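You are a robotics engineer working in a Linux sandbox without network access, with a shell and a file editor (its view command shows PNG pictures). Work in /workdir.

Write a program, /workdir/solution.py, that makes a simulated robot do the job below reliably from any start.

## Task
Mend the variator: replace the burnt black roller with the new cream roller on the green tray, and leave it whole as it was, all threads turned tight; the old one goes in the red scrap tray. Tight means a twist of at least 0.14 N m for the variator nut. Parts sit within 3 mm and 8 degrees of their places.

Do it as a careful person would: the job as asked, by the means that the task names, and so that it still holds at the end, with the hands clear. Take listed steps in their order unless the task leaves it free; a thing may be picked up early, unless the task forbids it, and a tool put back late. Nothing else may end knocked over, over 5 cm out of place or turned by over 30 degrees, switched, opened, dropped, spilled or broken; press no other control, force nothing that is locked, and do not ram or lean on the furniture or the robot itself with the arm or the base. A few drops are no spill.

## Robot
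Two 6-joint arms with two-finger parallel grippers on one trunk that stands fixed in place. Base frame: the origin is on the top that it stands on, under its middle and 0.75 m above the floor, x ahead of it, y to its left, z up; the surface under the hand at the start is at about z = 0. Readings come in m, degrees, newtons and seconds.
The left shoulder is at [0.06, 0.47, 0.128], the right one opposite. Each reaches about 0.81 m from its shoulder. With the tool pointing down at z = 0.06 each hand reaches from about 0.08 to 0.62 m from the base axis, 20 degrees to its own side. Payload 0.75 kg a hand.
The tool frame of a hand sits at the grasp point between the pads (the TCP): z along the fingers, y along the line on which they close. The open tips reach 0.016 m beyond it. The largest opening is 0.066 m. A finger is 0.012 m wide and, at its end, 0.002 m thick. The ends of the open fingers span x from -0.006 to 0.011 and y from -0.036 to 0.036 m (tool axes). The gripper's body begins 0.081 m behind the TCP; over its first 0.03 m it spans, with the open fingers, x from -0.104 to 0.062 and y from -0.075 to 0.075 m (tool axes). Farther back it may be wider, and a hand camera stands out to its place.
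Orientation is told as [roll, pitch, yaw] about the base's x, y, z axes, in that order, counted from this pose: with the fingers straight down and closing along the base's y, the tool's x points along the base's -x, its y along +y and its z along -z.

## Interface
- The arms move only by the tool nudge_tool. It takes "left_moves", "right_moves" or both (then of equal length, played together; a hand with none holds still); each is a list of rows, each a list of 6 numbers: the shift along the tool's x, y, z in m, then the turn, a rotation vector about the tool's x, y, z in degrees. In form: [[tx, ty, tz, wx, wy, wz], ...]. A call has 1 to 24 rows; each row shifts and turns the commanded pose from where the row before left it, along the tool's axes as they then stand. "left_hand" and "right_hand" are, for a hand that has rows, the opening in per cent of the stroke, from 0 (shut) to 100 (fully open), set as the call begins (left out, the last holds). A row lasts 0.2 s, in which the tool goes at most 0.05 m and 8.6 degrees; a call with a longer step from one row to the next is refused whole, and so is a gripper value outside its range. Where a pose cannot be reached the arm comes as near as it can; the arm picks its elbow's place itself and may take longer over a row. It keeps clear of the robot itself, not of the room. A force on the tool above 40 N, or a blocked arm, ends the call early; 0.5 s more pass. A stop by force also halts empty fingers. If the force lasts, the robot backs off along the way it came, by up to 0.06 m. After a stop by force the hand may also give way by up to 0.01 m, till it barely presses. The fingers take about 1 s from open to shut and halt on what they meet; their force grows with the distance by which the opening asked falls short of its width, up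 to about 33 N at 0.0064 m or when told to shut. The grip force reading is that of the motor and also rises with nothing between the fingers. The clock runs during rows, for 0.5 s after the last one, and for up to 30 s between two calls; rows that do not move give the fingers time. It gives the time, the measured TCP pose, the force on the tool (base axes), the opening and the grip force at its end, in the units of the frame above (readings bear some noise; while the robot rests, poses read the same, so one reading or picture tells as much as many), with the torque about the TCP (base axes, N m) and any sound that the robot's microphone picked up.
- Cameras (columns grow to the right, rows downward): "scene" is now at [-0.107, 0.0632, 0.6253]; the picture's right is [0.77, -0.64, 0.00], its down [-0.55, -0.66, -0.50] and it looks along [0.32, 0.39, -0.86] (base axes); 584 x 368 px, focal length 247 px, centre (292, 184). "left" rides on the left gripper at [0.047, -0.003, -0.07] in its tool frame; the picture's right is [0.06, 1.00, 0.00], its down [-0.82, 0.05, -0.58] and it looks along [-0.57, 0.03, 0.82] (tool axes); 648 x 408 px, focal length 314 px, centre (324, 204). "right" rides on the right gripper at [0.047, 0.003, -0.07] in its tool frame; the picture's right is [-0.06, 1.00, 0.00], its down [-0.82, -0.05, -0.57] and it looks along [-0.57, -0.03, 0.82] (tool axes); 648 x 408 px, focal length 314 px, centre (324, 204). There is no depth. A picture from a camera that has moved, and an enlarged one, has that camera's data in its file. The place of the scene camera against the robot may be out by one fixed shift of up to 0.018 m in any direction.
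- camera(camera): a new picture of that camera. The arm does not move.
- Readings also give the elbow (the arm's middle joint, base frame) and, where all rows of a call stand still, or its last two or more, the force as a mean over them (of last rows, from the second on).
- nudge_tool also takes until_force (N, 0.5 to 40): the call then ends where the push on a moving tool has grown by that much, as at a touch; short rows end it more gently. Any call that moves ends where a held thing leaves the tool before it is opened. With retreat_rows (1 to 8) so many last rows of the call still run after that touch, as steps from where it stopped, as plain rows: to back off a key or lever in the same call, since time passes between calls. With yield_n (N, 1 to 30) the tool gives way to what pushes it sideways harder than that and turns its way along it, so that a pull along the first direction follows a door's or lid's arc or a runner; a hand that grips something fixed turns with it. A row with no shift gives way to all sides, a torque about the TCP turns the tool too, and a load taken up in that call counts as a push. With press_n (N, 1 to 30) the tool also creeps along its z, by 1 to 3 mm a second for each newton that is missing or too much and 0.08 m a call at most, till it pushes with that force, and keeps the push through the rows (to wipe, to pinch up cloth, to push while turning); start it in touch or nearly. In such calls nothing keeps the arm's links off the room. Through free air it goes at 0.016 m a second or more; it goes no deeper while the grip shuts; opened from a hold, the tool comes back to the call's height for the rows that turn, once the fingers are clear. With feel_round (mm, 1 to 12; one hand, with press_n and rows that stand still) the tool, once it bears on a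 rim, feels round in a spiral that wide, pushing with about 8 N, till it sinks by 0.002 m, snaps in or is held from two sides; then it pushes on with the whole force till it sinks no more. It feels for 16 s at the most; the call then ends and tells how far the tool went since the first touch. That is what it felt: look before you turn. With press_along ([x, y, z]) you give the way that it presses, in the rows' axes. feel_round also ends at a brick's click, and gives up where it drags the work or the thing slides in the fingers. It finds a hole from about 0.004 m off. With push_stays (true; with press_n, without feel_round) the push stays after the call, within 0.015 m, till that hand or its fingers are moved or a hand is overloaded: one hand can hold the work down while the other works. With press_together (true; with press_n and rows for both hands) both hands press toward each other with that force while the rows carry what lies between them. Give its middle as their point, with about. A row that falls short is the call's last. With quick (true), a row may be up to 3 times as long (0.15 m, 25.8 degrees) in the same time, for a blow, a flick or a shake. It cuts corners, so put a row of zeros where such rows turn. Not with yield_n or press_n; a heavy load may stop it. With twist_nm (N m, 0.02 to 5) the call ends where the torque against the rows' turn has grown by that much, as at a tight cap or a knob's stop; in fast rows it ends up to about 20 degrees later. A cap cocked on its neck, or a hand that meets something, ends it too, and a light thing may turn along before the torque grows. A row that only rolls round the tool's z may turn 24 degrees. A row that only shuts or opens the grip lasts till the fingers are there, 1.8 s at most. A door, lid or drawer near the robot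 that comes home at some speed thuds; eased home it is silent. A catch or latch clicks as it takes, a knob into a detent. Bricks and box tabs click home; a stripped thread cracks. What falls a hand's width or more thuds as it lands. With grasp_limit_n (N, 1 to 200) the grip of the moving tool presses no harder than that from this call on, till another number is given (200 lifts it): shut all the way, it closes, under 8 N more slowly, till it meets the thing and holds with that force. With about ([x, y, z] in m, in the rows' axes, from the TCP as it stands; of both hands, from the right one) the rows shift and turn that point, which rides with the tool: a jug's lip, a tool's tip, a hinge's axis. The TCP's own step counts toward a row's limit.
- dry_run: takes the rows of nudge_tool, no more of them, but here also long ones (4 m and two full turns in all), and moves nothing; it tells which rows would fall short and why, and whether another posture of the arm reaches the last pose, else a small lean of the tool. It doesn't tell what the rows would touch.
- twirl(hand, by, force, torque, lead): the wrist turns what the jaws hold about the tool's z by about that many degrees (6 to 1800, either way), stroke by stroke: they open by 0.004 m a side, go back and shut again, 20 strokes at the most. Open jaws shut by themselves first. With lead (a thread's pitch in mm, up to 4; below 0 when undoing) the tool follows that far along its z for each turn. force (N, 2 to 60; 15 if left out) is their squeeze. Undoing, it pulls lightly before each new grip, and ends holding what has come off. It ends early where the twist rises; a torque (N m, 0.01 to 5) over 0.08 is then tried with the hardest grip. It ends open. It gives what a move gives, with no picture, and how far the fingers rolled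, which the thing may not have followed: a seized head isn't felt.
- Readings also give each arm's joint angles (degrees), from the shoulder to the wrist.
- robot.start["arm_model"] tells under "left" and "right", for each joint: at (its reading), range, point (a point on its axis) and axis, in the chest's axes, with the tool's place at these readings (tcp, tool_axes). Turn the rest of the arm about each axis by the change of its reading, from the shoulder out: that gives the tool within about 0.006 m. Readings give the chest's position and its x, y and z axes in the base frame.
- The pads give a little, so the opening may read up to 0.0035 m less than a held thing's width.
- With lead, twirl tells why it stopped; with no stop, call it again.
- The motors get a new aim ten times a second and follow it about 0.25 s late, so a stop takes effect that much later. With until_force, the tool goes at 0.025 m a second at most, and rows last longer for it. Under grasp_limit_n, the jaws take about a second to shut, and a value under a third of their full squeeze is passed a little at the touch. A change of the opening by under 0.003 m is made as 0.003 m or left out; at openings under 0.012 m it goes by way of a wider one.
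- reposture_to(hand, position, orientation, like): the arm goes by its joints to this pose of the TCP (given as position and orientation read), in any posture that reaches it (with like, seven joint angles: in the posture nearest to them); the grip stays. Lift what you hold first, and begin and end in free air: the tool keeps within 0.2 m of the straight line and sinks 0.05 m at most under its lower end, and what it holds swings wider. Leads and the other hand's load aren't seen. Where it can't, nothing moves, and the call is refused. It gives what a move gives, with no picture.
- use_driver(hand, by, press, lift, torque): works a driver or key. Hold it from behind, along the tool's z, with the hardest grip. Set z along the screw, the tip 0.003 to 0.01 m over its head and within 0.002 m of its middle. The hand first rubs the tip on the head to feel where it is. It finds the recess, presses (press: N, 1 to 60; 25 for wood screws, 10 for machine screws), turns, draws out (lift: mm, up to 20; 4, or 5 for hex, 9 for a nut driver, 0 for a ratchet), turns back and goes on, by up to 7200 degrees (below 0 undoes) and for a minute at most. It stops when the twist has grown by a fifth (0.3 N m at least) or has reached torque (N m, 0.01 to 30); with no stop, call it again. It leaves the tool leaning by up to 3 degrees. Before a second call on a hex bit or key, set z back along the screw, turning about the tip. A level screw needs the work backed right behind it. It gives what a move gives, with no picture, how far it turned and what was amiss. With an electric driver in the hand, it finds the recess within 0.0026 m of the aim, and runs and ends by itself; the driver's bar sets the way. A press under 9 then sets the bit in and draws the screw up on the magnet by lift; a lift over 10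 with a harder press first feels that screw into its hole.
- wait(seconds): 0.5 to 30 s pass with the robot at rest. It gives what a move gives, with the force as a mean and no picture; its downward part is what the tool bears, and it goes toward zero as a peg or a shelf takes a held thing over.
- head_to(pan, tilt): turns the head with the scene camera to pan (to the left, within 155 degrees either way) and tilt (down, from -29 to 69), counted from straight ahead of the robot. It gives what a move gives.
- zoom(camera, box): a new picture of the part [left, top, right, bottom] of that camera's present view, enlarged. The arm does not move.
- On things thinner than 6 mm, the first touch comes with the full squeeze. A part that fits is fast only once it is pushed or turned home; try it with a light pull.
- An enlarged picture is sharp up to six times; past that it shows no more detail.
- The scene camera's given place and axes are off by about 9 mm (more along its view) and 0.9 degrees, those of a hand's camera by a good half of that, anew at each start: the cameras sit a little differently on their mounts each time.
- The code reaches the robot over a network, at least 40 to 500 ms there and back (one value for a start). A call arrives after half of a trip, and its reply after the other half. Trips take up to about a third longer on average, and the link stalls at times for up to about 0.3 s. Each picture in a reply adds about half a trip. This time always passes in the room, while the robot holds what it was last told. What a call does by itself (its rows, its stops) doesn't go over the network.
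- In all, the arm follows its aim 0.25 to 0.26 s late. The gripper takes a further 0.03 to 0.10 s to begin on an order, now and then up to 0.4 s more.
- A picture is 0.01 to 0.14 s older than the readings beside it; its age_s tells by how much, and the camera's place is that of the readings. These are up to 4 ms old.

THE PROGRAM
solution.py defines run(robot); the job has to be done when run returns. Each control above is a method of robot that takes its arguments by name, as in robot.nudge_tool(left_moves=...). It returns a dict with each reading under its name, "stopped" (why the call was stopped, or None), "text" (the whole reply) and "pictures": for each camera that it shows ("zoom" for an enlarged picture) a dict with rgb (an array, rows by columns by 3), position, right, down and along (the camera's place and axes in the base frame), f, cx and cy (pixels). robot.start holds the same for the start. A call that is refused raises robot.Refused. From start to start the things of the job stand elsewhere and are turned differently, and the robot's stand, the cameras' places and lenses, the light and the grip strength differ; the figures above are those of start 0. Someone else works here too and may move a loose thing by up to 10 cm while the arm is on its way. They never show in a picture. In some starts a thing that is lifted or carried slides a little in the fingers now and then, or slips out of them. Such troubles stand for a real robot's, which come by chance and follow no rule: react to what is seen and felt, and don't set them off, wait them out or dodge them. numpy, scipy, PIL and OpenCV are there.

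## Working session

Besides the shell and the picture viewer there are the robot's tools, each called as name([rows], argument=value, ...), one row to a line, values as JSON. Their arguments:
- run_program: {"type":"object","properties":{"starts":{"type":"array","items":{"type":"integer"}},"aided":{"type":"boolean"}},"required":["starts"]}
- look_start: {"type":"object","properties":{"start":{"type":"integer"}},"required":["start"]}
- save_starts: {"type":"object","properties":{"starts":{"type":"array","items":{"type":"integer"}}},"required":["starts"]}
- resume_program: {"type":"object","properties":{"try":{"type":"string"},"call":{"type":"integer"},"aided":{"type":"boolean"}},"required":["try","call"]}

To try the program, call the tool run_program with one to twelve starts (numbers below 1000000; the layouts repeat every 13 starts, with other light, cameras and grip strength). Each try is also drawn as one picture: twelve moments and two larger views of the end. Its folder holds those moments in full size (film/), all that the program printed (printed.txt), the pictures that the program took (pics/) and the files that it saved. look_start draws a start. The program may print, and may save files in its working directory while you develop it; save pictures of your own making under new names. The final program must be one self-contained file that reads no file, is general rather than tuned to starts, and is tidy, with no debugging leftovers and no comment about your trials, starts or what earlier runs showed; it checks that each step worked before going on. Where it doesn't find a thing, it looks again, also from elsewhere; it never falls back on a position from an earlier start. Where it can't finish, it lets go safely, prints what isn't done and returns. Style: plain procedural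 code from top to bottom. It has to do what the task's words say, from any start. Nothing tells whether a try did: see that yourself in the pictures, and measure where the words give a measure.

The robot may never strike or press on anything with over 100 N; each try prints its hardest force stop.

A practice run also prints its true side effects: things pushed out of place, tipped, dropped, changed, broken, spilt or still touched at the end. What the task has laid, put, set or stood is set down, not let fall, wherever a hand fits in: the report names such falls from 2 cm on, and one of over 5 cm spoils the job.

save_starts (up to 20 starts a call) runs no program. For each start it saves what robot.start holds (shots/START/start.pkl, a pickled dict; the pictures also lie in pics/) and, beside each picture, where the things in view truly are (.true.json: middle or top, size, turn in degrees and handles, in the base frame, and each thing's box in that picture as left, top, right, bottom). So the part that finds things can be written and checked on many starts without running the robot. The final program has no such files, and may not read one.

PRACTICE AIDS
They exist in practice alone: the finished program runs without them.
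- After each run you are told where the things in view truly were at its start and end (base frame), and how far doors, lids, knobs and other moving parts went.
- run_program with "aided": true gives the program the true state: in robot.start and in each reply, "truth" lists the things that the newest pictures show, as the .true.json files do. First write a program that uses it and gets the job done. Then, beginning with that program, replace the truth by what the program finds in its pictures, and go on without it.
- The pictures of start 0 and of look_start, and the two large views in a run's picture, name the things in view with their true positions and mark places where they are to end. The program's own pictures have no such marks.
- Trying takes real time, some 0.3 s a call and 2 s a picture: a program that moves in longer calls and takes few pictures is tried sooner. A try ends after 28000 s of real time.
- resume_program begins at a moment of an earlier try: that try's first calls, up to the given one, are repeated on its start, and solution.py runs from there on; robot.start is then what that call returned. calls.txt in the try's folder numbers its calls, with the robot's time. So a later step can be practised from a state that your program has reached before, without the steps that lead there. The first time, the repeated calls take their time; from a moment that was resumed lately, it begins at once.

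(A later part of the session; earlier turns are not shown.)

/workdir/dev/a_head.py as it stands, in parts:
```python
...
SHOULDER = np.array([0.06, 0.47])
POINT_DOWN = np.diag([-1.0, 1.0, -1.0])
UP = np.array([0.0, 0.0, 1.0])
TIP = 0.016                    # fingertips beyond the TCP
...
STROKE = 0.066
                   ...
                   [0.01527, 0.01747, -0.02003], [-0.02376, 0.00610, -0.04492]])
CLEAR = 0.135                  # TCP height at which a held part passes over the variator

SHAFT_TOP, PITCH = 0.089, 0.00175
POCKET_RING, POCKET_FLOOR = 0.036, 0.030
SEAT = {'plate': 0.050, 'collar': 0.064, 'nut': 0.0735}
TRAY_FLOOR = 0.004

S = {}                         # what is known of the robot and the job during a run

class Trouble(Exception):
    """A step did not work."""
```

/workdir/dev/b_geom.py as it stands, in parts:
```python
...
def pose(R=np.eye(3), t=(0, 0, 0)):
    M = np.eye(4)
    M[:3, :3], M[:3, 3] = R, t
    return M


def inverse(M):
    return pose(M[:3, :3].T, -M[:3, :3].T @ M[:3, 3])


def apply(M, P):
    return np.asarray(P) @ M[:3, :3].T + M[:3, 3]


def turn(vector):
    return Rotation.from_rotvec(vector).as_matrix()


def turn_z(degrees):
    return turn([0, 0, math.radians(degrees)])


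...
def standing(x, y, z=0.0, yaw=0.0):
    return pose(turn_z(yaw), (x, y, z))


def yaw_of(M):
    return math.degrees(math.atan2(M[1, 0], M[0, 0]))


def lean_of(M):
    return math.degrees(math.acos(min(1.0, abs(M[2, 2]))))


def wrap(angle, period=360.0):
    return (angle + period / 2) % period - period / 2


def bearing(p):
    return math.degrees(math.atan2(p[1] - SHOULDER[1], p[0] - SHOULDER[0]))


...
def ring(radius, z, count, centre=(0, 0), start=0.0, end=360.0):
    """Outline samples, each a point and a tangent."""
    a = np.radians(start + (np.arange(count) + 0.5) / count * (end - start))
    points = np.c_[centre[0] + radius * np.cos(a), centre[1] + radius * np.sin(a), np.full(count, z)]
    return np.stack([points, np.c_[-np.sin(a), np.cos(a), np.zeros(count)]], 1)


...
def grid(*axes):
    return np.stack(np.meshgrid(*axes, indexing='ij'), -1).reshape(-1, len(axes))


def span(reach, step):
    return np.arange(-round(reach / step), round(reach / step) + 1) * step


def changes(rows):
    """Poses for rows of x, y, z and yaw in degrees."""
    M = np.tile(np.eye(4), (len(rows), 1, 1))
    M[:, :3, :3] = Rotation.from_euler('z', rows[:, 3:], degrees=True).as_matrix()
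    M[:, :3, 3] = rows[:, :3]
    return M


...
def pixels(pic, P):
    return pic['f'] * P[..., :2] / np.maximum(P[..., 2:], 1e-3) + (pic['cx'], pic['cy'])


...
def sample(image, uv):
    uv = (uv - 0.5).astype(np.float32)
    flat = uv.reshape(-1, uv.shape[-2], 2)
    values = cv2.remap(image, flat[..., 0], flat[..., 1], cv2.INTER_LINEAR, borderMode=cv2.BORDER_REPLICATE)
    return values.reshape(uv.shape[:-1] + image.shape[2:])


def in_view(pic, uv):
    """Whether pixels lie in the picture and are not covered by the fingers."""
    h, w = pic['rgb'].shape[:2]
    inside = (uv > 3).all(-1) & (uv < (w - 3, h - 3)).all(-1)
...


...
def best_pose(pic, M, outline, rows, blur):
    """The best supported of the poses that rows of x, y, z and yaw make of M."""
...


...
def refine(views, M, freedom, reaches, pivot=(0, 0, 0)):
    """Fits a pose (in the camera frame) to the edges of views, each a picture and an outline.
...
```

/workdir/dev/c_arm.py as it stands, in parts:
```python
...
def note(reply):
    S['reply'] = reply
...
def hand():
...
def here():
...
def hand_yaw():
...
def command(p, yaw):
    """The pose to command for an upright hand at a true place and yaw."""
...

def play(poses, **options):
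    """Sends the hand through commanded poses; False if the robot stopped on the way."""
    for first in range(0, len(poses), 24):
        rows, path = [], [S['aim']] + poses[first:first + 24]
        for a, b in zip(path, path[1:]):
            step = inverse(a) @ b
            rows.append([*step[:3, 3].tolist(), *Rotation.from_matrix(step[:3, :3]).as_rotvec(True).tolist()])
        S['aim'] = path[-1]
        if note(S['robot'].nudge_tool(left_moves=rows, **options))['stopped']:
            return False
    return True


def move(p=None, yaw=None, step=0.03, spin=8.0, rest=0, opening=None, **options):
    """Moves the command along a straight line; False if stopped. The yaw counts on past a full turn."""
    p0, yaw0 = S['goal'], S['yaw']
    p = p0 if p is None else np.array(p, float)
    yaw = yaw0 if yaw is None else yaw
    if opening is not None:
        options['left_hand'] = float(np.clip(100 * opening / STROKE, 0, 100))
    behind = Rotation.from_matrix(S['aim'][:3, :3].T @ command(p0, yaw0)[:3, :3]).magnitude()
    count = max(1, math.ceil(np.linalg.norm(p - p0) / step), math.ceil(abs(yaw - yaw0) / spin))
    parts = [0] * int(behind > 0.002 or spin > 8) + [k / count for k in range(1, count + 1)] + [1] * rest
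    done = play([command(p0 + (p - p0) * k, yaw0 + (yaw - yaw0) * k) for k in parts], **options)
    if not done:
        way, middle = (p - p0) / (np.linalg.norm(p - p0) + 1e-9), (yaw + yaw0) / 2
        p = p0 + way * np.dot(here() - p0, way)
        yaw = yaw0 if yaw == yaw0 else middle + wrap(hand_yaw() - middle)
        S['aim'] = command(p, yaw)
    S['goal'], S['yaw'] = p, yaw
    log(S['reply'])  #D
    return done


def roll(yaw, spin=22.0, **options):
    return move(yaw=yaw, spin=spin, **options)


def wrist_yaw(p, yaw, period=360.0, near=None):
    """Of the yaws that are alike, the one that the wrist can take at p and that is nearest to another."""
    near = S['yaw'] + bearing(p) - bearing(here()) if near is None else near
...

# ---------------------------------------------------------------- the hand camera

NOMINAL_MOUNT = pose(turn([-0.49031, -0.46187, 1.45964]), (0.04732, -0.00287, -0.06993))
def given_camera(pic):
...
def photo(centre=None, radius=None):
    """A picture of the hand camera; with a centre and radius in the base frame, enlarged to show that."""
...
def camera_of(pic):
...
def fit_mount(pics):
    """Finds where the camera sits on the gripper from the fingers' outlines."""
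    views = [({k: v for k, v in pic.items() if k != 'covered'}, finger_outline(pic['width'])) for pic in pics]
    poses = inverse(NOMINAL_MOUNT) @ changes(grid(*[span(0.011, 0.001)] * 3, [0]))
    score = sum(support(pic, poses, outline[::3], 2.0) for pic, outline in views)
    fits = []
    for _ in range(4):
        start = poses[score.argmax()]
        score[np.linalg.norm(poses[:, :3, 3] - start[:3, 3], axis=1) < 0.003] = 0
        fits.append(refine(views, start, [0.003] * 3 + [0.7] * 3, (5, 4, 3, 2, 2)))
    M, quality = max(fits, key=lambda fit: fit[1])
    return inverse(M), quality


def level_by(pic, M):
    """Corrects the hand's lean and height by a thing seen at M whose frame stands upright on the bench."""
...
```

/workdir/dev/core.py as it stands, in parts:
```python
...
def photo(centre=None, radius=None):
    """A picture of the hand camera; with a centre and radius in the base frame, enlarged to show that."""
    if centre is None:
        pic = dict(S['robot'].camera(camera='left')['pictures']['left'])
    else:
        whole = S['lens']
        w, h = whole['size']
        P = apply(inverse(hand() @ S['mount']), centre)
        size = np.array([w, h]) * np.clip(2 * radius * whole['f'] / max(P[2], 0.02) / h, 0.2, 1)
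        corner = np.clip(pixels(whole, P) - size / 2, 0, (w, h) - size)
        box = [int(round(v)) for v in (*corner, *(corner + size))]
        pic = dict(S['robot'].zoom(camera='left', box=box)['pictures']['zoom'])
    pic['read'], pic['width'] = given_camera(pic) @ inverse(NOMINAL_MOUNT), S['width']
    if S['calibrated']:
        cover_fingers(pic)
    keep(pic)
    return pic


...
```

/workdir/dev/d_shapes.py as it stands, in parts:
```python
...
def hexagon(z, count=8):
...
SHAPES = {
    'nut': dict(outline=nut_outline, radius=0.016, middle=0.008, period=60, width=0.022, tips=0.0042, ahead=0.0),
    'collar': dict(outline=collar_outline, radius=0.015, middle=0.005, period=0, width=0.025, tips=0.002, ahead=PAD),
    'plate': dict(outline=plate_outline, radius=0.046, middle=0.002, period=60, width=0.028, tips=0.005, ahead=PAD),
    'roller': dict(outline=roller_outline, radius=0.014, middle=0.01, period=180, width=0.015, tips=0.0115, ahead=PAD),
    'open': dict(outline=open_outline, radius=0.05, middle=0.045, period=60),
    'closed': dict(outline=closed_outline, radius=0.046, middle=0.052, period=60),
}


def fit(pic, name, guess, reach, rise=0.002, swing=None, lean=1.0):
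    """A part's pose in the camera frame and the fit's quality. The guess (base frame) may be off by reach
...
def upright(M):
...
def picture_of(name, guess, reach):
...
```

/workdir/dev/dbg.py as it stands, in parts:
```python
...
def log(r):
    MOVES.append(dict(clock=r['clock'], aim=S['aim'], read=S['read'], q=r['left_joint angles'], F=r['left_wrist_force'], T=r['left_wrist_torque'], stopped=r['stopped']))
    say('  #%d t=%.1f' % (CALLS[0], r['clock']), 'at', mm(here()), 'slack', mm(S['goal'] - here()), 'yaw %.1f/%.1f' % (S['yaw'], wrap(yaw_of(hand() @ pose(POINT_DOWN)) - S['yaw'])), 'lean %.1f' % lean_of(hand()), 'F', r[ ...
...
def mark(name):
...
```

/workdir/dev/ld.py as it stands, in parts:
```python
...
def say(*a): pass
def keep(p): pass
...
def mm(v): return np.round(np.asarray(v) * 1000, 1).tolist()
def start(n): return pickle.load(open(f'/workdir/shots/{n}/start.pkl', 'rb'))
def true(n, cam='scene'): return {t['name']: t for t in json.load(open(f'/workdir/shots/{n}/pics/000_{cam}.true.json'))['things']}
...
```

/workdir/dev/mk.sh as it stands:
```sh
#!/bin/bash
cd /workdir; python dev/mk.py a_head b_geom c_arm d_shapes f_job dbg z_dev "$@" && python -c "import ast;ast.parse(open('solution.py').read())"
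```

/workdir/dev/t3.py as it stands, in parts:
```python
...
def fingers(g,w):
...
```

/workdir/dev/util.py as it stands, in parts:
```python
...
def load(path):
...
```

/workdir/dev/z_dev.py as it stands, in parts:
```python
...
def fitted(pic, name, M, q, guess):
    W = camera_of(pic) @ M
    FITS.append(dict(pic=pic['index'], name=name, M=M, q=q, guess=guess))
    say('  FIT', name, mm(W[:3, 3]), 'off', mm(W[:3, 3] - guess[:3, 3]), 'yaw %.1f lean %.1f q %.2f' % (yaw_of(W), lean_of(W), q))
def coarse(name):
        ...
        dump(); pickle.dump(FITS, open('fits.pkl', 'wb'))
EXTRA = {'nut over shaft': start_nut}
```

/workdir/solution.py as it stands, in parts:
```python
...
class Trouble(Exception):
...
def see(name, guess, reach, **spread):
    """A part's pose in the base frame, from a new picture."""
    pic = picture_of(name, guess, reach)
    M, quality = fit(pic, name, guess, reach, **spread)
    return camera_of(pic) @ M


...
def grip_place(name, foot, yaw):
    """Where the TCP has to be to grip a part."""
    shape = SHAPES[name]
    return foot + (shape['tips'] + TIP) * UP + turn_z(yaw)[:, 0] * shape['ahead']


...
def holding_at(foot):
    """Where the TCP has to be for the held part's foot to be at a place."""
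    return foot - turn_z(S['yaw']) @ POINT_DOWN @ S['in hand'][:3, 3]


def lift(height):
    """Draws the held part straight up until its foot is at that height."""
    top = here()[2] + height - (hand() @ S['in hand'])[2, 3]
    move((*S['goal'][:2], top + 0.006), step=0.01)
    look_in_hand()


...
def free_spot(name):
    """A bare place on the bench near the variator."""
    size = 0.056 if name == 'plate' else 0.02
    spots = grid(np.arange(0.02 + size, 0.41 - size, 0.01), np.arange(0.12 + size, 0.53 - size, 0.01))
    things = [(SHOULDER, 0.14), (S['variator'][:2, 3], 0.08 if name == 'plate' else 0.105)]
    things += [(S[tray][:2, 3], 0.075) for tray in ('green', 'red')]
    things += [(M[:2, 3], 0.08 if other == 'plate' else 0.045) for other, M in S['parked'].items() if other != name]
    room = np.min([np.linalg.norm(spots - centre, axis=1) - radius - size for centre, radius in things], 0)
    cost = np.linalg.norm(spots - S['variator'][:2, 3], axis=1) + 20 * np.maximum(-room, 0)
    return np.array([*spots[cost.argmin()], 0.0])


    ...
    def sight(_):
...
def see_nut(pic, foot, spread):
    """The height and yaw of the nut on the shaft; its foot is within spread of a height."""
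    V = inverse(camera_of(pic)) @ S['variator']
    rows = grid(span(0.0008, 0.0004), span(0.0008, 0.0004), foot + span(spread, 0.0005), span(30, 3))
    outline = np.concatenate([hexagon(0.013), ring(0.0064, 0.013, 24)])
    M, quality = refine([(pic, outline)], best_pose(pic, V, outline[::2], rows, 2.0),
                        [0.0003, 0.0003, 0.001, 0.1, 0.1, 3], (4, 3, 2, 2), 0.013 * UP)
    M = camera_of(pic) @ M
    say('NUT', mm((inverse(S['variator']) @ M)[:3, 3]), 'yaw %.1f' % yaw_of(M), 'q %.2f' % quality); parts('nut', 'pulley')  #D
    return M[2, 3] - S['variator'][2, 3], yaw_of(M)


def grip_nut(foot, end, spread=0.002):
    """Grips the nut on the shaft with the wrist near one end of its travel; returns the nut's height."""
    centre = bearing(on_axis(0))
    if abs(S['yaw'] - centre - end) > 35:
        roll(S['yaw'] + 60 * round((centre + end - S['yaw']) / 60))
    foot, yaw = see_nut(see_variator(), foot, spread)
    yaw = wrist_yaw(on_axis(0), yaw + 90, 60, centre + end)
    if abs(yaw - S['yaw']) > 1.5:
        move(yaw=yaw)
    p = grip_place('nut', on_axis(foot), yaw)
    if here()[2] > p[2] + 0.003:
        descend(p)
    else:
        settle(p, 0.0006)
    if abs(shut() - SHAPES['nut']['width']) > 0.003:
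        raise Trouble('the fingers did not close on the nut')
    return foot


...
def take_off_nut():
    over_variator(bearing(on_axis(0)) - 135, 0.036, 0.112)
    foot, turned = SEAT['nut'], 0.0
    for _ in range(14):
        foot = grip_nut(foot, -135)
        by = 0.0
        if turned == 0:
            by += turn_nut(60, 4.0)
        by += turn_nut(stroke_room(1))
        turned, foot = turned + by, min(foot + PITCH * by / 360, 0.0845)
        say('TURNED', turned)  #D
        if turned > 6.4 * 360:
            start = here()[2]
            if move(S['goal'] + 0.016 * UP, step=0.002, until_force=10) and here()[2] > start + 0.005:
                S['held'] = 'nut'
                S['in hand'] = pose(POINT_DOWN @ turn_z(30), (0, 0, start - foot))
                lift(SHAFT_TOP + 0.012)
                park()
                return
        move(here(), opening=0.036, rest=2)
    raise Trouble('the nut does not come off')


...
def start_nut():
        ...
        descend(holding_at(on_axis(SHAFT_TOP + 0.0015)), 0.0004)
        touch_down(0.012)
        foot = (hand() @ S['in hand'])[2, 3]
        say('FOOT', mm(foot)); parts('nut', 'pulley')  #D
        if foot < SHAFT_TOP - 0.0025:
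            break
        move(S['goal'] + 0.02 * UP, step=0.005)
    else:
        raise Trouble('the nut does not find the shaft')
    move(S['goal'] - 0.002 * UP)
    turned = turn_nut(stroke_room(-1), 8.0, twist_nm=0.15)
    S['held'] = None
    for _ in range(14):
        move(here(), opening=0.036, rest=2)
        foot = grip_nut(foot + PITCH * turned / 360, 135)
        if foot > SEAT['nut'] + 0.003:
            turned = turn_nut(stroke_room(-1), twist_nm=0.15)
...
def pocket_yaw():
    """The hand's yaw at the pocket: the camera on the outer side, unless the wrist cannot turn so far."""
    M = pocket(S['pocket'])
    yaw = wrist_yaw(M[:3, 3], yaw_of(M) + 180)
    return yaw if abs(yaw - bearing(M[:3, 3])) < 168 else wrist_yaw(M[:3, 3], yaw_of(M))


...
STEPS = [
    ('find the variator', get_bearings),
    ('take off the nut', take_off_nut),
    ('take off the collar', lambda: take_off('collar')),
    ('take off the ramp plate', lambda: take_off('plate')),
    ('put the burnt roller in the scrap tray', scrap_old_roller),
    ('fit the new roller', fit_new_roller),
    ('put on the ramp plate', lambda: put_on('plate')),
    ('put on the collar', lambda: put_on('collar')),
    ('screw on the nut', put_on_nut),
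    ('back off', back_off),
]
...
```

```bash
cd /workdir/dev; cat > e_find.py <<'EOF'

# ---------------------------------------------------------------- finding by colour

def tint(colours, channel):
    """How far red (0), green (1) or blue (2) stands out from the other two."""
    colours = colours.astype(np.float32)
    return (colours[..., channel] - np.delete(colours, channel, -1).max(-1)) / (colours.max(-1) + 20)


def from_above(pic, camera, centre, reach, step):
    """A square of the bench: its points, their colours, and whether they are in view."""
    axis = span(reach, step)
    points = (centre + grid(axis, axis, [0])).reshape(len(axis), len(axis), 3)
    uv = pixels(pic, apply(inverse(camera), points))
    return points, sample(pic['rgb'], uv), in_view(pic, uv)


def find_tray(pic, camera, colour, centre, reach):
    """The pose of the red or the green tray within reach of a place, or None."""
    points, colours, seen = from_above(pic, camera, np.array([*centre[:2], 0.012]), reach + 0.07, 0.002)
    votes = (np.where(tint(colours, ('red', 'green').index(colour)) > 0.15, 1, -1) * seen).astype(np.float32)
    patch, best, tray = grid(span(0.07, 0.002), span(0.07, 0.002), [0]), 0.42, None
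    for yaw in range(0, 90, 10):
        size = np.abs(patch @ turn_z(yaw)).max(1).reshape(71, 71)
        kernel = np.select([size < 0.040, size < 0.052], [1.0, -1.0])
        score = cv2.filter2D(votes, -1, kernel / np.abs(kernel).sum(), borderType=cv2.BORDER_CONSTANT)
        if score.max() > best:
            best, tray = score.max(), standing(*points.reshape(-1, 3)[score.argmax(), :2], TRAY_FLOOR, yaw)
    say('  TRAY', colour, '%.2f' % best, tray is not None and mm(tray[:3, 3])); S['score'] = best  #D
    return tray


def find_stand(pic, camera):
    """Where the variator stands, told by the near side of its blue foot, or None."""
    spots = grid(span(BENCH_REACH, 0.003), span(BENCH_REACH, 0.003), [0]) + BENCH_MIDDLE
    facing = np.degrees(np.arctan2(camera[1, 3] - spots[:, 1], camera[0, 3] - spots[:, 0]))
    poses = inverse(camera) @ changes(np.c_[spots, facing])

    def blue(radius, z):
        arc = ring(radius, z, 16, start=-70, end=70)[:, 0]
        uv = pixels(pic, arc @ np.swapaxes(poses[:, :3, :3], 1, 2) + poses[:, None, :3, 3])
        uv = np.array_split(uv, 4)
        return np.concatenate([np.clip(tint(sample(pic['rgb'], part), 2), 0, 0.2).mean(1) for part in uv])

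    score = blue(0.064, 0.006) - blue(0.076, 0.0)
    say('  STAND %.2f' % score.max(), mm(spots[score.argmax()])); S['score'] = score; S['spots'] = spots  #D
    return standing(*spots[score.argmax()]) if score.max() > 0.06 else None
EOF
python - <<'EOF'
import re
s=open('a_head.py').read()
if 'BENCH_MIDDLE' not in s:
    s=s.replace("TRAY_FLOOR = 0.004\n","TRAY_FLOOR = 0.004\nBENCH_MIDDLE, BENCH_REACH = np.array([0.25, 0.25, 0.0]), 0.28     # the part of the bench that is searched\n")
open('a_head.py','w').write(s)
EOF
cat > t9.py <<'EOF'
exec(open('ld.py').read())
for n in range(0,53):
    pic=start(n)['pictures']['scene']; C=given_camera(pic); t=true(n%13)
    t0=time.time()
    g=find_tray(pic,C,'green',BENCH_MIDDLE,BENCH_REACH); sg=S['score']
    r=find_tray(pic,C,'red',BENCH_MIDDLE,BENCH_REACH); sr=S['score']
    v=find_stand(pic,C); sc=S['score']; far=np.linalg.norm(S['spots']-v[:3,3],axis=1)>0.04
    print(n,'%.2f %.2f %.2f/%.2f'%(sg,sr,sc.max(),sc[far].max()),*[np.round(1000*(M[:2,3]-(t[k].get('centre') or t[k].get('top'))[:2])).astype(int) for M,k in ((g,'cream roller'),(r,'scrap'),(v,'variator nut'))],end=' | ' if n%2==0 else '\n')
print(time.time()-t0)
EOF
python t9.py
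```

```text
0 0.77 0.59 0.19/0.03 [-7 18] [-16  15] [ 4 26] | 1 0.79 0.56 0.15/0.02 [  3 -18] [ -7 -32] [ 14 -12]
2 0.74 0.55 0.15/0.02 [ 10 -14] [  1 -24] [23 -6] | 3 0.78 0.60 0.16/0.04 [-18   7] [-29   4] [-11  15]
4 0.78 0.60 0.19/0.04 [-13 -12] [-20 -21] [-3 -4] | 5 0.78 0.61 0.18/0.04 [-3 -3] [12  5] [8 1]
6 0.73 0.58 0.15/0.03 [-12  20] [-22  13] [-9 28] | 7 0.77 0.59 0.18/0.04 [7 7] [-3 -3] [19 15]
8 0.77 0.60 0.17/0.06 [-2  2] [12 -5] [7 9] | 9 0.79 0.44 0.14/0.02 [ 9 -4] [-6 -9] [15  6]
10 0.85 0.61 0.18/0.06 [12 -1] [-1 -5] [19  2] | 11 0.73 0.59 0.17/0.03 [12 15] [37 28] [21 25]
12 0.72 0.59 0.14/0.03 [13 -9] [31  0] [24 -1] | 13 0.78 0.53 0.15/0.02 [ 3 20] [174 377] [13 32]
14 0.69 0.56 0.15/0.03 [ 11 -22] [  7 -36] [ 26 -12] | 15 0.79 0.60 0.18/0.03 [-4  0] [ 9 14] [2 9]
16 0.77 0.59 0.09/0.01 [20 13] [7 8] [25 21] | 17 0.78 0.58 0.15/0.03 [-11  20] [-22  11] [-3 29]
18 0.70 0.58 0.17/0.03 [ 5 -5] [ -4 -15] [14  7] | 19 0.79 0.61 0.19/0.04 [ 6 -2] [18  9] [18  4]
20 0.79 0.59 0.18/0.03 [  5 -13] [ -7 -21] [13 -6] | 21 0.82 0.65 0.20/0.05 [-4  6] [4 9] [4 9]Traceback (most recent call last):
  File "/workdir/dev/t9.py", line 8, in <module>
    print(n,'%.2f %.2f %.2f/%.2f'%(sg,sr,sc.max(),sc[far].max()),*[np.round(1000*(M[:2,3]-(t[k].get('centre') or t[k].get('top'))[:2])).astype(int) for M,k in ((g,'cream roller'),(r,'scrap'),(v,'variator nut'))],end=' | ' if n%2==0 else '\n')
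                                                                                  ~^^^^^^
TypeError: 'NoneType' object is not subscriptable
```

```bash
cd /workdir/dev; cat > t10.py <<'EOF'
exec(open('ld.py').read())
R=[];G=[];B=[]
for n in range(0,53):
    pic=start(n)['pictures']['scene']; C=given_camera(pic); t=true(n%13)
    g=find_tray(pic,C,'green',BENCH_MIDDLE,BENCH_REACH)
    off=g[:2,3]-t['cream roller']['centre'][:2]
    _,c,_=from_above(pic,C,np.array([*(t['scrap']['top'][:2]+off),0.012]),0.028,0.002); R.append(np.percentile(tint(c,0),[10,50]))
    _,c,_=from_above(pic,C,np.array([*g[:2,3],0.012]),0.028,0.002); G.append(np.percentile(tint(c,1),[25,50]))
    _,c,_=from_above(pic,C,np.array([0.3,0.25,0.012]),0.15,0.002); B.append([*np.percentile(tint(c,0),[50,85]),*np.percentile(tint(c,1),[50,85])])
for X in (R,G,B): print(np.min(X,0).round(2),np.median(X,0).round(2),np.max(X,0).round(2))
EOF
python t10.py
```

```text
[0.53 0.55] [0.57 0.58] [0.6  0.61]
[0.22 0.23] [0.28 0.29] [0.31 0.32]
[ 0.04  0.1  -0.15 -0.12] [ 0.09  0.15 -0.1  -0.06] [ 0.15  0.2  -0.05 -0.02]
```

```bash
cd /workdir/dev; python - <<'EOF'
s=open('e_find.py').read()
s=s.replace("""    votes = (np.where(tint(colours, ('red', 'green').index(colour)) > 0.15, 1, -1) * seen).astype(np.float32)
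""","""    votes = (np.where(is_tray(colours, colour), 1, -1) * seen).astype(np.float32)
""")
s=s.replace("""def from_above(""","""def is_tray(colours, colour):
    return tint(colours, 0) > 0.36 if colour == 'red' else tint(colours, 1) > 0.1


def from_above(""")
s=s.replace("blue(0.064, 0.006) - blue(0.076, 0.0)","blue(0.059, 0.013) - blue(0.07, 0.0)").replace("score.max() > 0.06","score.max() > 0.065")
open('e_find.py','w').write(s)
EOF
cat > t9.py <<'EOF'
exec(open('ld.py').read())
D=[]
for n in range(0,53):
    pic=start(n)['pictures']['scene']; C=given_camera(pic); t=true(n%13)
    t0=time.time()
    g=find_tray(pic,C,'green',BENCH_MIDDLE,BENCH_REACH); sg=S['score']
    r=find_tray(pic,C,'red',BENCH_MIDDLE,BENCH_REACH); sr=S['score']
    v=find_stand(pic,C); sc=S['score']; far=np.linalg.norm(S['spots']-v[:3,3],axis=1)>0.04
    e=[1000*(M[:2,3]-(t[k].get('centre') or t[k].get('top'))[:2]) for M,k in ((g,'cream roller'),(r,'scrap'),(v,'variator nut'))]
    D.append([sg,sr,sc.max(),sc[far].max(),*e[2],*(e[0]-e[2]),*(e[1]-e[2])])
np.set_printoptions(suppress=True,linewidth=150)
for f in (np.min,np.mean,np.max): print(f(D,0).round(2))
print(time.time()-t0)
EOF
python t9.py
```

```text
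[  0.64   0.6    0.1    0.01 -27.   -33.    -6.   -10.   -10.    -9.  ]
[ 0.73  0.67  0.16  0.03  2.77  0.98 -1.13 -0.49  2.92  0.32]
[ 0.84  0.76  0.2   0.06 39.   27.    6.    6.   22.    7.  ]
0.29805588722229004
```

```bash
cd /workdir/dev; mkdir -p old; cp a_head.py b_geom.py c_arm.py d_shapes.py f_job.py old/; python - <<'EOF'
s=open('c_arm.py').read()
a=s.index('def play('); b=s.index('# ---------------------------------------------------------------- the hand camera')
new='''def play(poses, **options):
    """Sends the hand through commanded poses; False if the robot stopped on the way."""
    for first in range(0, len(poses), 24):
        rows, path = [], [S['aim']] + poses[first:first + 24]
        for a, b in zip(path, path[1:]):
            step = inverse(a) @ b
            rows.append([*step[:3, 3].tolist(), *Rotation.from_matrix(step[:3, :3]).as_rotvec(True).tolist()])
        S['aim'] = path[-1]
        if note(S['robot'].nudge_tool(left_moves=rows, **options))['stopped']:
            log(S['reply'])  #D
            return False
    return True


def command_afresh():
    """Gives the command as an absolute pose, since a stop shifts it by an unknown amount."""
    S['aim'] = command(S['goal'], S['yaw'])
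    angles = Rotation.from_matrix(S['aim'][:3, :3] @ POINT_DOWN).as_euler('xyz', degrees=True)
    note(S['robot'].reposture_to(hand='left', position=S['aim'][:3, 3].tolist(), orientation=angles.tolist(),
                                 like=S['reply']['left_joint angles']))
    say('  AFRESH')  #D


def move(p=None, yaw=None, step=0.03, spin=8.0, rest=0, opening=None, **options):
    """Moves the command along a straight line; False if stopped. The yaw counts on past a full turn."""
    p0, yaw0 = S['goal'], S['yaw']
    p = p0 if p is None else np.array(p, float)
    yaw = yaw0 if yaw is None else yaw
    if opening is not None:
        options['left_hand'] = float(np.clip(100 * opening / STROKE, 0, 100))
    behind = Rotation.from_matrix(S['aim'][:3, :3].T @ command(p0, yaw0)[:3, :3]).magnitude()
    count = max(1, math.ceil(np.linalg.norm(p - p0) / step), math.ceil(abs(yaw - yaw0) / spin))
    parts = [0] * int(behind > 0.002 or spin > 8) + [k / count for k in range(1, count + 1)] + [1] * rest
    done = play([command(p0 + (p - p0) * k, yaw0 + (yaw - yaw0) * k) for k in parts], **options)
    if done:
        S['goal'], S['yaw'] = p, yaw
    else:
        S['goal'], S['yaw'] = here(), (yaw + yaw0) / 2 + wrap(hand_yaw() - (yaw + yaw0) / 2)
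        command_afresh()
    log(S['reply'])  #D
    if S['held'] and S['width'] < SHAPES[S['held']]['width'] - 0.006:
        lose_hold()
    return done


def lose_hold():
    name, S['held'] = S['held'], None
    S['lost'][name] = here()
    raise Trouble(f'the {name} slipped out of the fingers')


def roll(yaw, spin=22.0, **options):
    return move(yaw=yaw, spin=spin, **options)


def wrist_yaw(p, yaw, period=360.0, near=None):
    """Of the yaws that are alike, the one that the wrist can take at p and that is nearest to another."""
    near = S['yaw'] + bearing(p) - bearing(here()) if near is None else near
    choices = bearing(p) + wrap(yaw - bearing(p), period) + period * np.arange(-6, 7)
    choices = choices[np.abs(choices - bearing(p)) <= max(160, period / 2)]
    return choices[np.abs(choices - near).argmin()]


def travel(p, yaw=None, opening=None):
    """Goes to p at a height that clears the variator."""
    p, start = np.array(p, float), S['goal']
    yaw = S['yaw'] + bearing(p) - bearing(start) if yaw is None else yaw
    swing = yaw - S['yaw'] - bearing(p) + bearing(start)
    height, done = max(p[2], CLEAR), True
    if np.linalg.norm(p[:2] - start[:2]) > 0.012 or abs(swing) > 20:
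        if start[2] < height - 0.003:
            done = move((*start[:2], height))
        if abs(swing) > 80:
            done = done and roll(S['yaw'] + swing - math.copysign(30, swing))
        if height > p[2]:
            done = done and move((*p[:2], height), yaw, opening=opening)
    if not (done and move(p, yaw, opening=opening)):
        raise Trouble('the arm was stopped on its way')


def steer(p):
    """The next command, seen from above, that brings the hand over p against the joints' friction."""
    slack = S['goal'][:2] + 0.8 * (p - here())[:2] - p[:2]
    return p[:2] + np.clip(slack, -0.006, 0.006)


def centre_on(p, across):
    for _ in range(5):
        if np.linalg.norm((p - here())[:2]) < across:
            return
        move((*steer(p), S['goal'][2]))


def descend(p, across=None, stride=0.02):
    """Comes down to the height of p in ever shorter steps; False if the hand meets something before.

    With across, it steers to end that near to p."""
    for _ in range(40):
        miss = p - here()
        if miss[2] > -0.0007:
            if across:
                centre_on(p, across)
            return True
        astray = across and np.linalg.norm(miss[:2]) > across
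        down = min(stride, -0.6 * miss[2] if miss[2] < -0.007 else 0.0015 if astray else min(-miss[2], 0.003))
        goal = (*(steer(p) if across else S['goal'][:2]), min(S['goal'][2], here()[2] - 0.002) - down)
        guard = dict(until_force=12) if down > 0.003 else {}
        if not move(goal, step=0.005, **guard) or S['reply']['left_wrist_force'][2] > TOUCH:
            return False
    return False


def touch_down(depth):
    """Goes straight down by depth at the most; whether the hand met something."""
    return not descend(here() - depth * UP, stride=0.0025)


def go_up(by, force=18):
    return move((*S['goal'][:2], here()[2] + by + 0.005), step=0.005, until_force=force)


def shut():
    move(here(), opening=0, rest=4)
    return S['width']


def release(by=0.012):
    S['held'] = None
    move(here(), opening=S['width'] + by, rest=3)


'''
s=s[:a]+new+s[b:]
open('c_arm.py','w').write(s)
s=open('a_head.py').read()
s=s.replace("CLEAR = 0.135 ","TOUCH = 5.0                    # upward force (N) that is more than the joints' friction\nCLEAR = 0.135 ")
open('a_head.py','w').write(s)
s=open('d_shapes.py').read()
s=s.replace("width=0.025, tips=0.002,","width=0.025, tips=0.003,")
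s=s.replace("""    'closed': dict(outline=closed_outline, radius=0.046, middle=0.052, period=60),
}
""","""    'closed': dict(outline=closed_outline, radius=0.046, middle=0.052, period=60),
}
SHAPES['old roller'] = SHAPES['new roller'] = SHAPES['roller']
""")
s=s.replace("""    fits = []
    for _ in range(4):
        M = poses[score.argmax()]
        score[np.linalg.norm(poses[:, :3, 3] - M[:3, 3], axis=1) < 2.5 * step] = 0
""","""    starts, fits = [M], []
    for _ in range(4):
        starts.append(poses[score.argmax()])
        score[np.linalg.norm(poses[:, :3, 3] - starts[-1][:3, 3], axis=1) < 2.5 * step] = 0
    for M in starts:
""")
open('d_shapes.py','w').write(s)
EOF
cat > f_job.py <<'EOF'

# ---------------------------------------------------------------- looking

def on_axis(z):
    return apply(S['variator'], z * UP)


def see(name, guess, reach, **spread):
    """A part's pose in the base frame, from a new picture."""
    pic = picture_of(name, guess, reach)
    M, quality = fit(pic, name, guess, reach, **spread)
    if quality < 0.45:
        raise Trouble(f'the {name} is not where it was')
    return camera_of(pic) @ M


def see_variator(reach=0.004, rise=0.002, lean=1.0, swing=6):
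    """Measures anew where the variator stands and how the hand leans; returns the picture."""
    name = 'open' if 'plate' in S['off'] else 'closed'
    for spread in ((reach, rise, swing, lean), (max(reach, 0.015), max(rise, 0.004), 30, max(lean, 2.0))):
        pic = picture_of(name, S['variator'], spread[0])
        M, quality = fit(pic, name, S['variator'], *spread)
        if quality > 0.55:
            level_by(pic, M)
            seen = camera_of(pic) @ M
            S['variator'] = standing(*apply(seen, 0.06 * UP)[:2], 0, yaw_of(seen))
            return pic
    raise Trouble('the variator is not where it was')


def over_variator(yaw=None, opening=None, height=0.125):
    travel(on_axis(CLEAR), yaw, opening)
    move(on_axis(height))
    return see_variator(0.008)


def look_over(p, height, side=-90, opening=None):
    """Places the hand at a height so that p is well in its camera's view."""
    yaw = bearing(p) + side
    travel((*(p[:2] - turn_z(yaw)[:2, 0] * 0.4 * (height - p[2])), height), yaw, opening)


def scene_picture():
    pic = dict(S['robot'].camera(camera='scene')['pictures']['scene'])
    keep(pic)  #D
    return pic


def survey():
    """Finds the variator and the trays roughly with the scene camera, turning the head if need be."""
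    pan, tilt = S['head']
    for turn_head in (None, (pan - 15, tilt), (pan + 15, tilt - 8), (pan, tilt)):
        if turn_head:
            note(S['robot'].head_to(pan=turn_head[0], tilt=turn_head[1]))
        pic = scene_picture()
        camera = given_camera(pic)
        found = {colour: find_tray(pic, camera, colour, BENCH_MIDDLE, BENCH_REACH) for colour in ('green', 'red')}
        found['variator'] = find_stand(pic, camera)
        if all(M is not None for M in found.values()):
            return found
    raise Trouble('the variator or a tray is not in sight')


def calibrate():
    """Measures the hand camera's place on the gripper, with the fingers at two openings."""
    for _ in range(3):
        pics = [photo()]
        move(yaw=S['yaw'] + 24, opening=0.04, rest=2)
        pics.append(photo())
        mount, quality = fit_mount(pics)
        move(opening=STROKE, rest=3)
        say('MOUNT', mm(mount[:3, 3] - NOMINAL_MOUNT[:3, 3]), quality)  #D
        if quality > 0.6:
            S['mount'], S['calibrated'] = mount, True
            return
    raise Trouble('the fingers are not made out in the picture')


def get_bearings():
    """Finds the variator with both cameras, and the trays."""
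    travel(S['home'], bearing(S['home']))
    found = survey()
    stand = found['variator'][:3, 3]
    look_over(stand + 0.05 * UP, 0.19, opening=STROKE)
    if not S['calibrated']:
        calibrate()
    S['variator'] = standing(*stand, yaw_of(S['variator']))
    see_variator(0.05, 0.008, 3.0, 30)
    travel(on_axis(CLEAR))
    see_variator(0.012, 0.004, 2.0, 10)
    for colour in ('green', 'red'):
        S[colour] = pose(t=on_axis(0) - stand) @ found[colour]


def see_tray(colour):
    """Goes over a tray and measures where it is."""
    look_over(S[colour][:3, 3], CLEAR)
    pic = photo()
    tray = find_tray(pic, camera_of(pic), colour, S[colour][:3, 3], 0.04)
    if tray is None:
        raise Trouble(f'the {colour} tray is not where it was')
    S[colour] = tray
    return tray


# ---------------------------------------------------------------- handling parts

def grip_place(name, foot, yaw):
    """Where the TCP has to be to grip a part."""
    shape = SHAPES[name]
    return foot + (shape['tips'] + TIP) * UP + turn_z(yaw)[:, 0] * shape['ahead']


def grip(name, p):
    """Comes down to p and shuts the fingers on a part."""
    if not descend(p, 0.0007) and here()[2] > p[2] + 0.0025:
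        raise Trouble(f'the fingers met something above the {name}')
    if abs(shut() - SHAPES[name]['width']) > 0.003:
        raise Trouble(f'the fingers did not close on the {name}')


def hold(name, M):
    S['held'], S['in hand'] = name, inverse(pose(turn_z(hand_yaw()) @ POINT_DOWN, here())) @ M


def take(name, M, yaw, sight):
    """Goes to a part at M, looks once more by sight(), and grips it."""
    move(grip_place(name, M[:3, 3], yaw) + 0.016 * UP, yaw, step=0.015, opening=SHAPES[name]['width'] + 0.012)
    M = sight(M)
    grip(name, grip_place(name, M[:3, 3], yaw))
    hold(name, M)
    parts()  #D


def held_pose():
    return hand() @ S['in hand']


def look_in_hand():
    """Measures how the held part sits between the fingers."""
    name = S['held']
    pic = picture_of(name, held_pose(), 0.005)
    M, quality = fit(pic, name, held_pose(), 0.003, 0.004, 4 if SHAPES[name]['period'] else 0, 3.0)
    say('IN HAND', name, mm(S['in hand'][:3, 3]), '->', mm((S['mount'] @ M)[:3, 3]), 'lean %.1f' % lean_of(S['mount'] @ M))  #D
    parts()  #D
    if quality < 0.4:
        raise Trouble(f'the {name} sits badly in the fingers')
    S['in hand'] = S['mount'] @ M


def holding_at(foot):
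    """Where the TCP has to be for the held part's foot to be at a place."""
    return foot - turn_z(S['yaw']) @ POINT_DOWN @ S['in hand'][:3, 3]


def lift(height):
    """Draws the held part straight up until its foot is at that height."""
    if not go_up(height - held_pose()[2, 3]):
        raise Trouble(f"the {S['held']} is stuck")
    look_in_hand()


def set_down(spot, yaw=None):
    """Stands the held part on a level place and backs off."""
    name = S['held']
    travel(spot + CLEAR * UP, yaw)
    descend(holding_at(spot + 0.005 * UP), stride=0.05)
    if not touch_down(0.02):
        raise Trouble(f'nothing was felt under the {name}')
    S['loose'][name] = upright(held_pose())
    release()
    move(S['goal'] + 0.04 * UP, step=0.015)
    S['loose'][name] = upright(see(name, S['loose'][name], 0.008, rise=0.004))
    parts()  #D


def free_spot(name):
    """A bare place on the bench near the variator."""
    size = 0.056 if name == 'plate' else 0.02
    spots = grid(np.arange(0.02 + size, 0.41 - size, 0.01), np.arange(0.12 + size, 0.53 - size, 0.01))
    things = [(SHOULDER, 0.14), (S['variator'][:2, 3], 0.08 if name == 'plate' else 0.105)]
    things += [(S[tray][:2, 3], 0.075) for tray in ('green', 'red')]
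    things += [(M[:2, 3], 0.08 if other == 'plate' else 0.045) for other, M in S['loose'].items() if other != name]
    room = np.min([np.linalg.norm(spots - centre, axis=1) - radius - size for centre, radius in things], 0)
    cost = np.linalg.norm(spots - S['variator'][:2, 3], axis=1) + 20 * np.maximum(-room, 0)
    return np.array([*spots[cost.argmin()], 0.0])


def park():
    set_down(free_spot(S['held']))


def grip_yaw(name, M):
    """The hand's yaw for gripping a loose part."""
    p = M[:3, 3]
    if name == 'nut':
        return wrist_yaw(p, yaw_of(M) + 90, 60, bearing(p))
    if name.endswith('roller'):
        return wrist_yaw(p, yaw_of(M), 180, bearing(p))
    return wrist_yaw(p, yaw_of(M) - yaw_of(S['variator']) + bearing(on_axis(0)))


def fetch(name):
    """Picks up a loose part."""
    M, fine = S['loose'][name], 5 if SHAPES[name]['period'] else 0
    travel(M[:3, 3] + 0.07 * UP, grip_yaw(name, M), SHAPES[name]['width'] + 0.012)
    M = upright(see(name, M, 0.01, rise=0.004))
    take(name, M, grip_yaw(name, M), lambda M: upright(see(name, M, 0.003, swing=fine)))
    del S['loose'][name]
    lift(M[2, 3] + 0.02)


# ---------------------------------------------------------------- the nut

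def see_nut(pic, foot, spread):
    """The height and yaw of the nut on the shaft; its foot is within spread of a height."""
    V = inverse(camera_of(pic)) @ S['variator']
    rows = grid(span(0.0008, 0.0004), span(0.0008, 0.0004), foot + span(spread, 0.0005), span(30, 3))
    outline = np.concatenate([hexagon(0.013), ring(0.0064, 0.013, 24)])
    M, quality = refine([(pic, outline)], best_pose(pic, V, outline[::2], rows, 2.0),
                        [0.0003, 0.0003, 0.001, 0.1, 0.1, 3], (4, 3, 2, 2), 0.013 * UP)
    M = camera_of(pic) @ M
    say('NUT', mm((inverse(S['variator']) @ M)[:3, 3]), 'yaw %.1f' % yaw_of(M), 'q %.2f' % quality); parts('nut', 'pulley')  #D
    if quality < 0.45:
        raise Trouble('the nut is not seen on the shaft')
    return M[2, 3], yaw_of(M)


def grip_nut(foot, end, spread=0.002):
    """Grips the nut on the shaft with the wrist near one end of its travel; returns the nut's height."""
    start = bearing(on_axis(0)) + end
    if abs(S['yaw'] - start) > 35:
        roll(S['yaw'] + 60 * round((start - S['yaw']) / 60))
    foot, yaw = see_nut(see_variator(), foot, spread)
    yaw = wrist_yaw(on_axis(0), yaw + 90, 60, start)
    p = grip_place('nut', on_axis(foot), yaw)
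    move((*steer(p), max(S['goal'][2], p[2] + (0.003 if here()[2] < p[2] - 0.001 else -0.003))), yaw)
    grip('nut', p)
    return foot


def turn_nut(by, spin=22.0, **options):
    """Turns the gripped nut, following its thread; counterclockwise is positive. Returns how far it went."""
    yaw = S['yaw']
    if spin > 8:
        move(S['goal'] + PITCH * by / 360 * UP * (0.5 if by > 0 else 1))
        roll(yaw + by, spin, **options)
    else:
        move(S['goal'] + PITCH * by / 360 * UP, yaw + by, spin=spin, **options)
    return S['yaw'] - yaw


def stroke_room(sign):
    return sign * 168 - (S['yaw'] - bearing(here()))


def let_go_of_nut():
    S['held'] = None
    move(here(), opening=0.036, rest=2)


def unscrew_nut():
    """Ends with the nut in the hand, above the shaft."""
    over_variator(bearing(on_axis(0)) - 135, 0.036, 0.118)
    foot, spread = 0.078, 0.007
    for stroke in range(16):
        foot, spread = grip_nut(foot, -135, spread), 0.002
        turned = turn_nut(48, 4.0) if foot < SEAT['nut'] + 0.001 else 0
        turned += turn_nut(stroke_room(1))
        foot = min(foot + PITCH * turned / 360, NUT_FREE + 0.001)
        say('TURNED', turned, mm(foot))  #D
        if foot > NUT_FREE or stroke > 8:
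            start = here()[2]
            hold('nut', standing(*on_axis(foot), S['yaw'] + 90))
            if go_up(0.012, 10) and here()[2] > start + 0.006:
                S['off'].add('nut')
                lift(SHAFT_TOP + 0.012)
                return
        let_go_of_nut()
    raise Trouble('the nut does not come off')


def start_nut():
    """Sets the held nut on the shaft and gives it the first turn."""
    travel(on_axis(CLEAR), bearing(on_axis(0)) + 160)
    for _ in range(5):
        move(holding_at(on_axis(SHAFT_TOP + 0.012)), step=0.01)
        look_in_hand()
        see_variator()
        if descend(holding_at(on_axis(SHAFT_TOP + 0.001)), 0.0004):
            touch_down(0.009)
        say('FOOT', mm(held_pose()[2, 3])); parts('nut', 'pulley')  #D
        if held_pose()[2, 3] < SHAFT_TOP - 0.0025:
            S['held'] = None
            S['off'].remove('nut')
            move(here() - 0.003 * UP)
            turn_nut(stroke_room(-1), 8.0, twist_nm=0.15)
            let_go_of_nut()
            return
        go_up(0.014)
    raise Trouble('the nut does not find the shaft')


def twist():
    return S['reply']['left_wrist_torque'][2]


def tighten_nut():
    foot, spread = 0.078, 0.007
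    for _ in range(16):
        foot, spread = grip_nut(foot, 135, spread), 0.002
        if foot > SEAT['nut'] + 0.002:
            foot += PITCH / 360 * turn_nut(stroke_room(-1), twist_nm=0.12)
        else:
            turn_nut(stroke_room(-1), 6.0, twist_nm=0.08)
            while stroke_room(-1) < -6 and twist() < TIGHT:
                turn_nut(-6, 3.0)
        tight = twist() >= TIGHT
        let_go_of_nut()
        if tight:
            if abs(see_nut(see_variator(), foot, 0.003)[0] - SEAT['nut']) > 0.002:
                raise Trouble('the nut binds before it is down')
            return
    raise Trouble('the nut does not get tight')


def put_on_nut():
    if 'nut' in S['off']:
        fetch('nut')
        mark('nut over shaft')  #D
        start_nut()
    else:
        over_variator(bearing(on_axis(0)) + 135, 0.036, 0.118)
    tighten_nut()


# ---------------------------------------------------------------- collar and plate

def seat_of(name):
    see_variator()
    return S['variator'] @ pose(t=SEAT[name] * UP)


def take_off(name):
    if name in S['off']:
        return
    if name == 'nut':
        unscrew_nut()
    else:
        over_variator(bearing(on_axis(0)), SHAPES[name]['width'] + 0.012)
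        take(name, S['variator'] @ pose(t=SEAT[name] * UP), S['yaw'], lambda _: seat_of(name))
        S['off'].add(name)
        lift(SHAFT_TOP + 0.008)
    park()


def put_on(name):
    if name not in S['off']:
        return
    if name == 'plate':
        over_variator(bearing(on_axis(0)), 0.04)
    fetch(name)
    travel(on_axis(CLEAR), wrist_yaw(on_axis(0), yaw_of(S['variator']) - yaw_of(pose(POINT_DOWN) @ S['in hand'])))
    move(holding_at(on_axis(SHAFT_TOP + 0.012)), step=0.01)
    look_in_hand()
    if name == 'collar':
        see_variator()
    if descend(holding_at(on_axis(0.075)), 0.0008) and descend(holding_at(on_axis(SEAT[name] + 0.003))):
        touch_down(0.009)
    say('FOOT', mm(held_pose()[2, 3])); parts()  #D
    if abs(held_pose()[2, 3] - SEAT[name]) > 0.0028:
        raise Trouble(f'the {name} does not go down to its seat')
    release()
    S['off'].remove(name)
    go_up(0.125 - here()[2])
    see_variator()
    parts()  #D


# ---------------------------------------------------------------- the rollers

def pocket(k):
    return S['variator'] @ pose(turn_z(60 * k)) @ pose(t=(POCKET_RING, 0, POCKET_FLOOR))


def shade(pic, M):
    """How light the top of a roller is."""
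    uv = pixels(pic, apply(inverse(camera_of(pic)) @ M, grid(span(0.004, 0.002), span(0.004, 0.002), [0.0195])))
    return np.median(sample(pic['rgb'], uv[None])[0].sum(1))


def pocket_yaw():
    """The hand's yaw at the pocket: the camera on the outer side, unless the wrist cannot turn so far."""
    M = pocket(S['pocket'])
    yaw = wrist_yaw(M[:3, 3], yaw_of(M) + 180)
    return yaw if abs(yaw - bearing(M[:3, 3])) < 168 else wrist_yaw(M[:3, 3], yaw_of(M))


def see_pocket(_=None):
    see_variator()
    return pocket(S['pocket'])


def scrap_old_roller():
    if 'old roller' in S['off']:
        fetch('old roller')
    else:
        over_variator(bearing(on_axis(0)), STROKE, CLEAR)
        pic = photo()
        shades = [shade(pic, pocket(k)) for k in range(6)]
        say('SHADES', shades)  #D
        if min(shades) > 0.7 * sorted(shades)[1]:
            raise Trouble('no roller looks burnt')
        S['pocket'] = int(np.argmin(shades))
        travel((*pocket(S['pocket'])[:2, 3], CLEAR), pocket_yaw(), 0.027)
        take('old roller', see_pocket(), pocket_yaw(), see_pocket)
        S['off'].add('old roller')
        lift(0.06)
    set_down(see_tray('red')[:3, 3])


def fit_new_roller():
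    if 'new roller' not in S['loose']:
        S['loose']['new roller'] = upright(see('new roller', see_tray('green'), 0.012, rise=0.004))
    fetch('new roller')
    travel((*pocket(S['pocket'])[:2, 3], CLEAR), pocket_yaw())
    for aside in (0, 0.0006, -0.0006, 0.0012, -0.0012):
        move(holding_at(see_pocket()[:3, 3] + 0.024 * UP), pocket_yaw(), step=0.015)
        look_in_hand()
        M = see_pocket()
        if descend(holding_at(apply(M, (0, aside, 0.011))), 0.0004):
            touch_down(0.016)
        say('FOOT', mm(held_pose()[2, 3] - M[2, 3])); parts()  #D
        if held_pose()[2, 3] < M[2, 3] + 0.003:
            break
        go_up(0.02)
    else:
        raise Trouble('the new roller does not go into its pocket')
    release(0.008)
    go_up(0.03)
    see('roller', see_pocket(), 0.003, swing=4)
    parts()  #D


# ---------------------------------------------------------------- the job

def begin(robot):
    S.clear()
    S.update(robot=robot, error=np.eye(3), rise=0.0, mount=NOMINAL_MOUNT, calibrated=False, variator=pose(),
             held=None, off=set(), loose={}, lost={}, head=robot.start['head pan, tilt'])
    pic = note(robot.start)['pictures']['left']
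    S['lens'] = dict(f=pic['f'], cx=pic['cx'], cy=pic['cy'], size=pic['rgb'].shape[1::-1])
    S.update(aim=S['read'], goal=here(), yaw=hand_yaw(), home=here())


def back_off():
    travel(on_axis(0.25), bearing(on_axis(0)))


STEPS = [
    ('find the variator', get_bearings),
    ('take off the nut', lambda: take_off('nut')),
    ('take off the collar', lambda: take_off('collar')),
    ('take off the ramp plate', lambda: take_off('plate')),
    ('put the burnt roller in the scrap tray', scrap_old_roller),
    ('fit the new roller', fit_new_roller),
    ('put on the ramp plate', lambda: put_on('plate')),
    ('put on the collar', lambda: put_on('collar')),
    ('screw on the nut', put_on_nut),
    ('back off', back_off),
]
EOF
sed -i "s/^SHAFT_TOP, PITCH = 0.089, 0.00175/SHAFT_TOP, PITCH = 0.089, 0.00175\nNUT_FREE = 0.0835               # height of the nut's foot at which it leaves the thread\nTIGHT = 0.26                   # twist (N m) read at the wrist, friction included/" a_head.py
sed -i 's/d_shapes f_job/d_shapes e_find f_job/' mk.sh
python - <<'EOF'
import pickle
s=pickle.load(open('/workdir/shots/3/start.pkl','rb')); print([k for k in s]); print(s.get('head pan, tilt'))
for n in range(0,53,4):
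    s=pickle.load(open(f'/workdir/shots/{n}/start.pkl','rb')); print(s['left_position'], s['left_orientation'], s['left_gripper_width'], end='; ')
EOF
/workdir/dev/L 014_start0 150 | grep -E '^(NUT|TURNED)' | head -17
```

```text
['stopped', 'text', 'clock', 'left_position', 'left_orientation', 'left_wrist_force', 'left_wrist_torque', 'left_gripper_width', 'left_grip_force', 'left_joint angles', 'left_elbow', 'right_position', 'right_orientation', 'right_wrist_force', 'right_wrist_torque', 'right_gripper_width', 'right_grip_force', 'right_joint angles', 'right_elbow', 'chest position', 'chest axes', 'head pan, tilt', 'pictures', 'arm_model']
[31.8, 67.3]
[0.2961, 0.3697, 0.3] [0.3, 0.6, -0.1] 0.0659; [0.2872, 0.3051, 0.3523] [0.5, 0.5, 0.0] 0.066; [0.3267, 0.4912, 0.2736] [0.0, 0.6, 0.1] 0.066; [0.3598, 0.4375, 0.2702] [0.1, 0.8, -0.1] 0.066; [0.3628, 0.4194, 0.2678] [0.2, 0.8, -0.1] 0.0661; [0.2576, 0.3664, 0.3] [0.2, 0.6, -0.1] 0.0659; [0.3571, 0.4564, 0.2763] [0.1, 0.7, 0.0] 0.066; [0.2662, 0.3234, 0.3467] [0.5, 0.6, 0.0] 0.066; [0.2798, 0.3106, 0.3197] [0.3, 0.6, -0.1] 0.0659; [0.3196, 0.4368, 0.2926] [0.2, 0.6, 0.0] 0.066; [0.3041, 0.323, 0.3484] [0.4, 0.5, -0.1] 0.0661; [0.3515, 0.4476, 0.3113] [0.1, 0.8, 0.1] 0.066; [0.2855, 0.3063, 0.3328] [0.4, 0.5, 0.1] 0.066; [0.2846, 0.4454, 0.2943] [0.0, 0.5, 0.1] 0.066; NUT [-0.5, -0.0, 72.7] yaw -9.5 q 0.83
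TURNED 292.1898257552984
NUT [-0.4, -0.2, 74.3] yaw -17.6 q 0.84
TURNED 592.1011089994053
NUT [-0.6, -0.3, 75.3] yaw -18.1 q 0.88
TURNED 892.1898257552984
NUT [-0.3, -0.1, 77.4] yaw -17.9 q 0.85
TURNED 1192.2616510952435
NUT [-0.5, -0.2, 78.5] yaw -18.3 q 0.80
TURNED 1492.2511470901472
NUT [-0.7, -0.3, 79.6] yaw -18.5 q 0.84
TURNED 1792.2423924773962
NUT [-0.5, -0.2, 81.4] yaw -18.9 q 0.85
TURNED 2093.922704315031
NUT [-0.7, -0.3, 82.6] yaw -18.4 q 0.84
TURNED 2393.928843870462
NUT [-0.3, 0.1, 83.1] yaw 6.4 q 0.85
```

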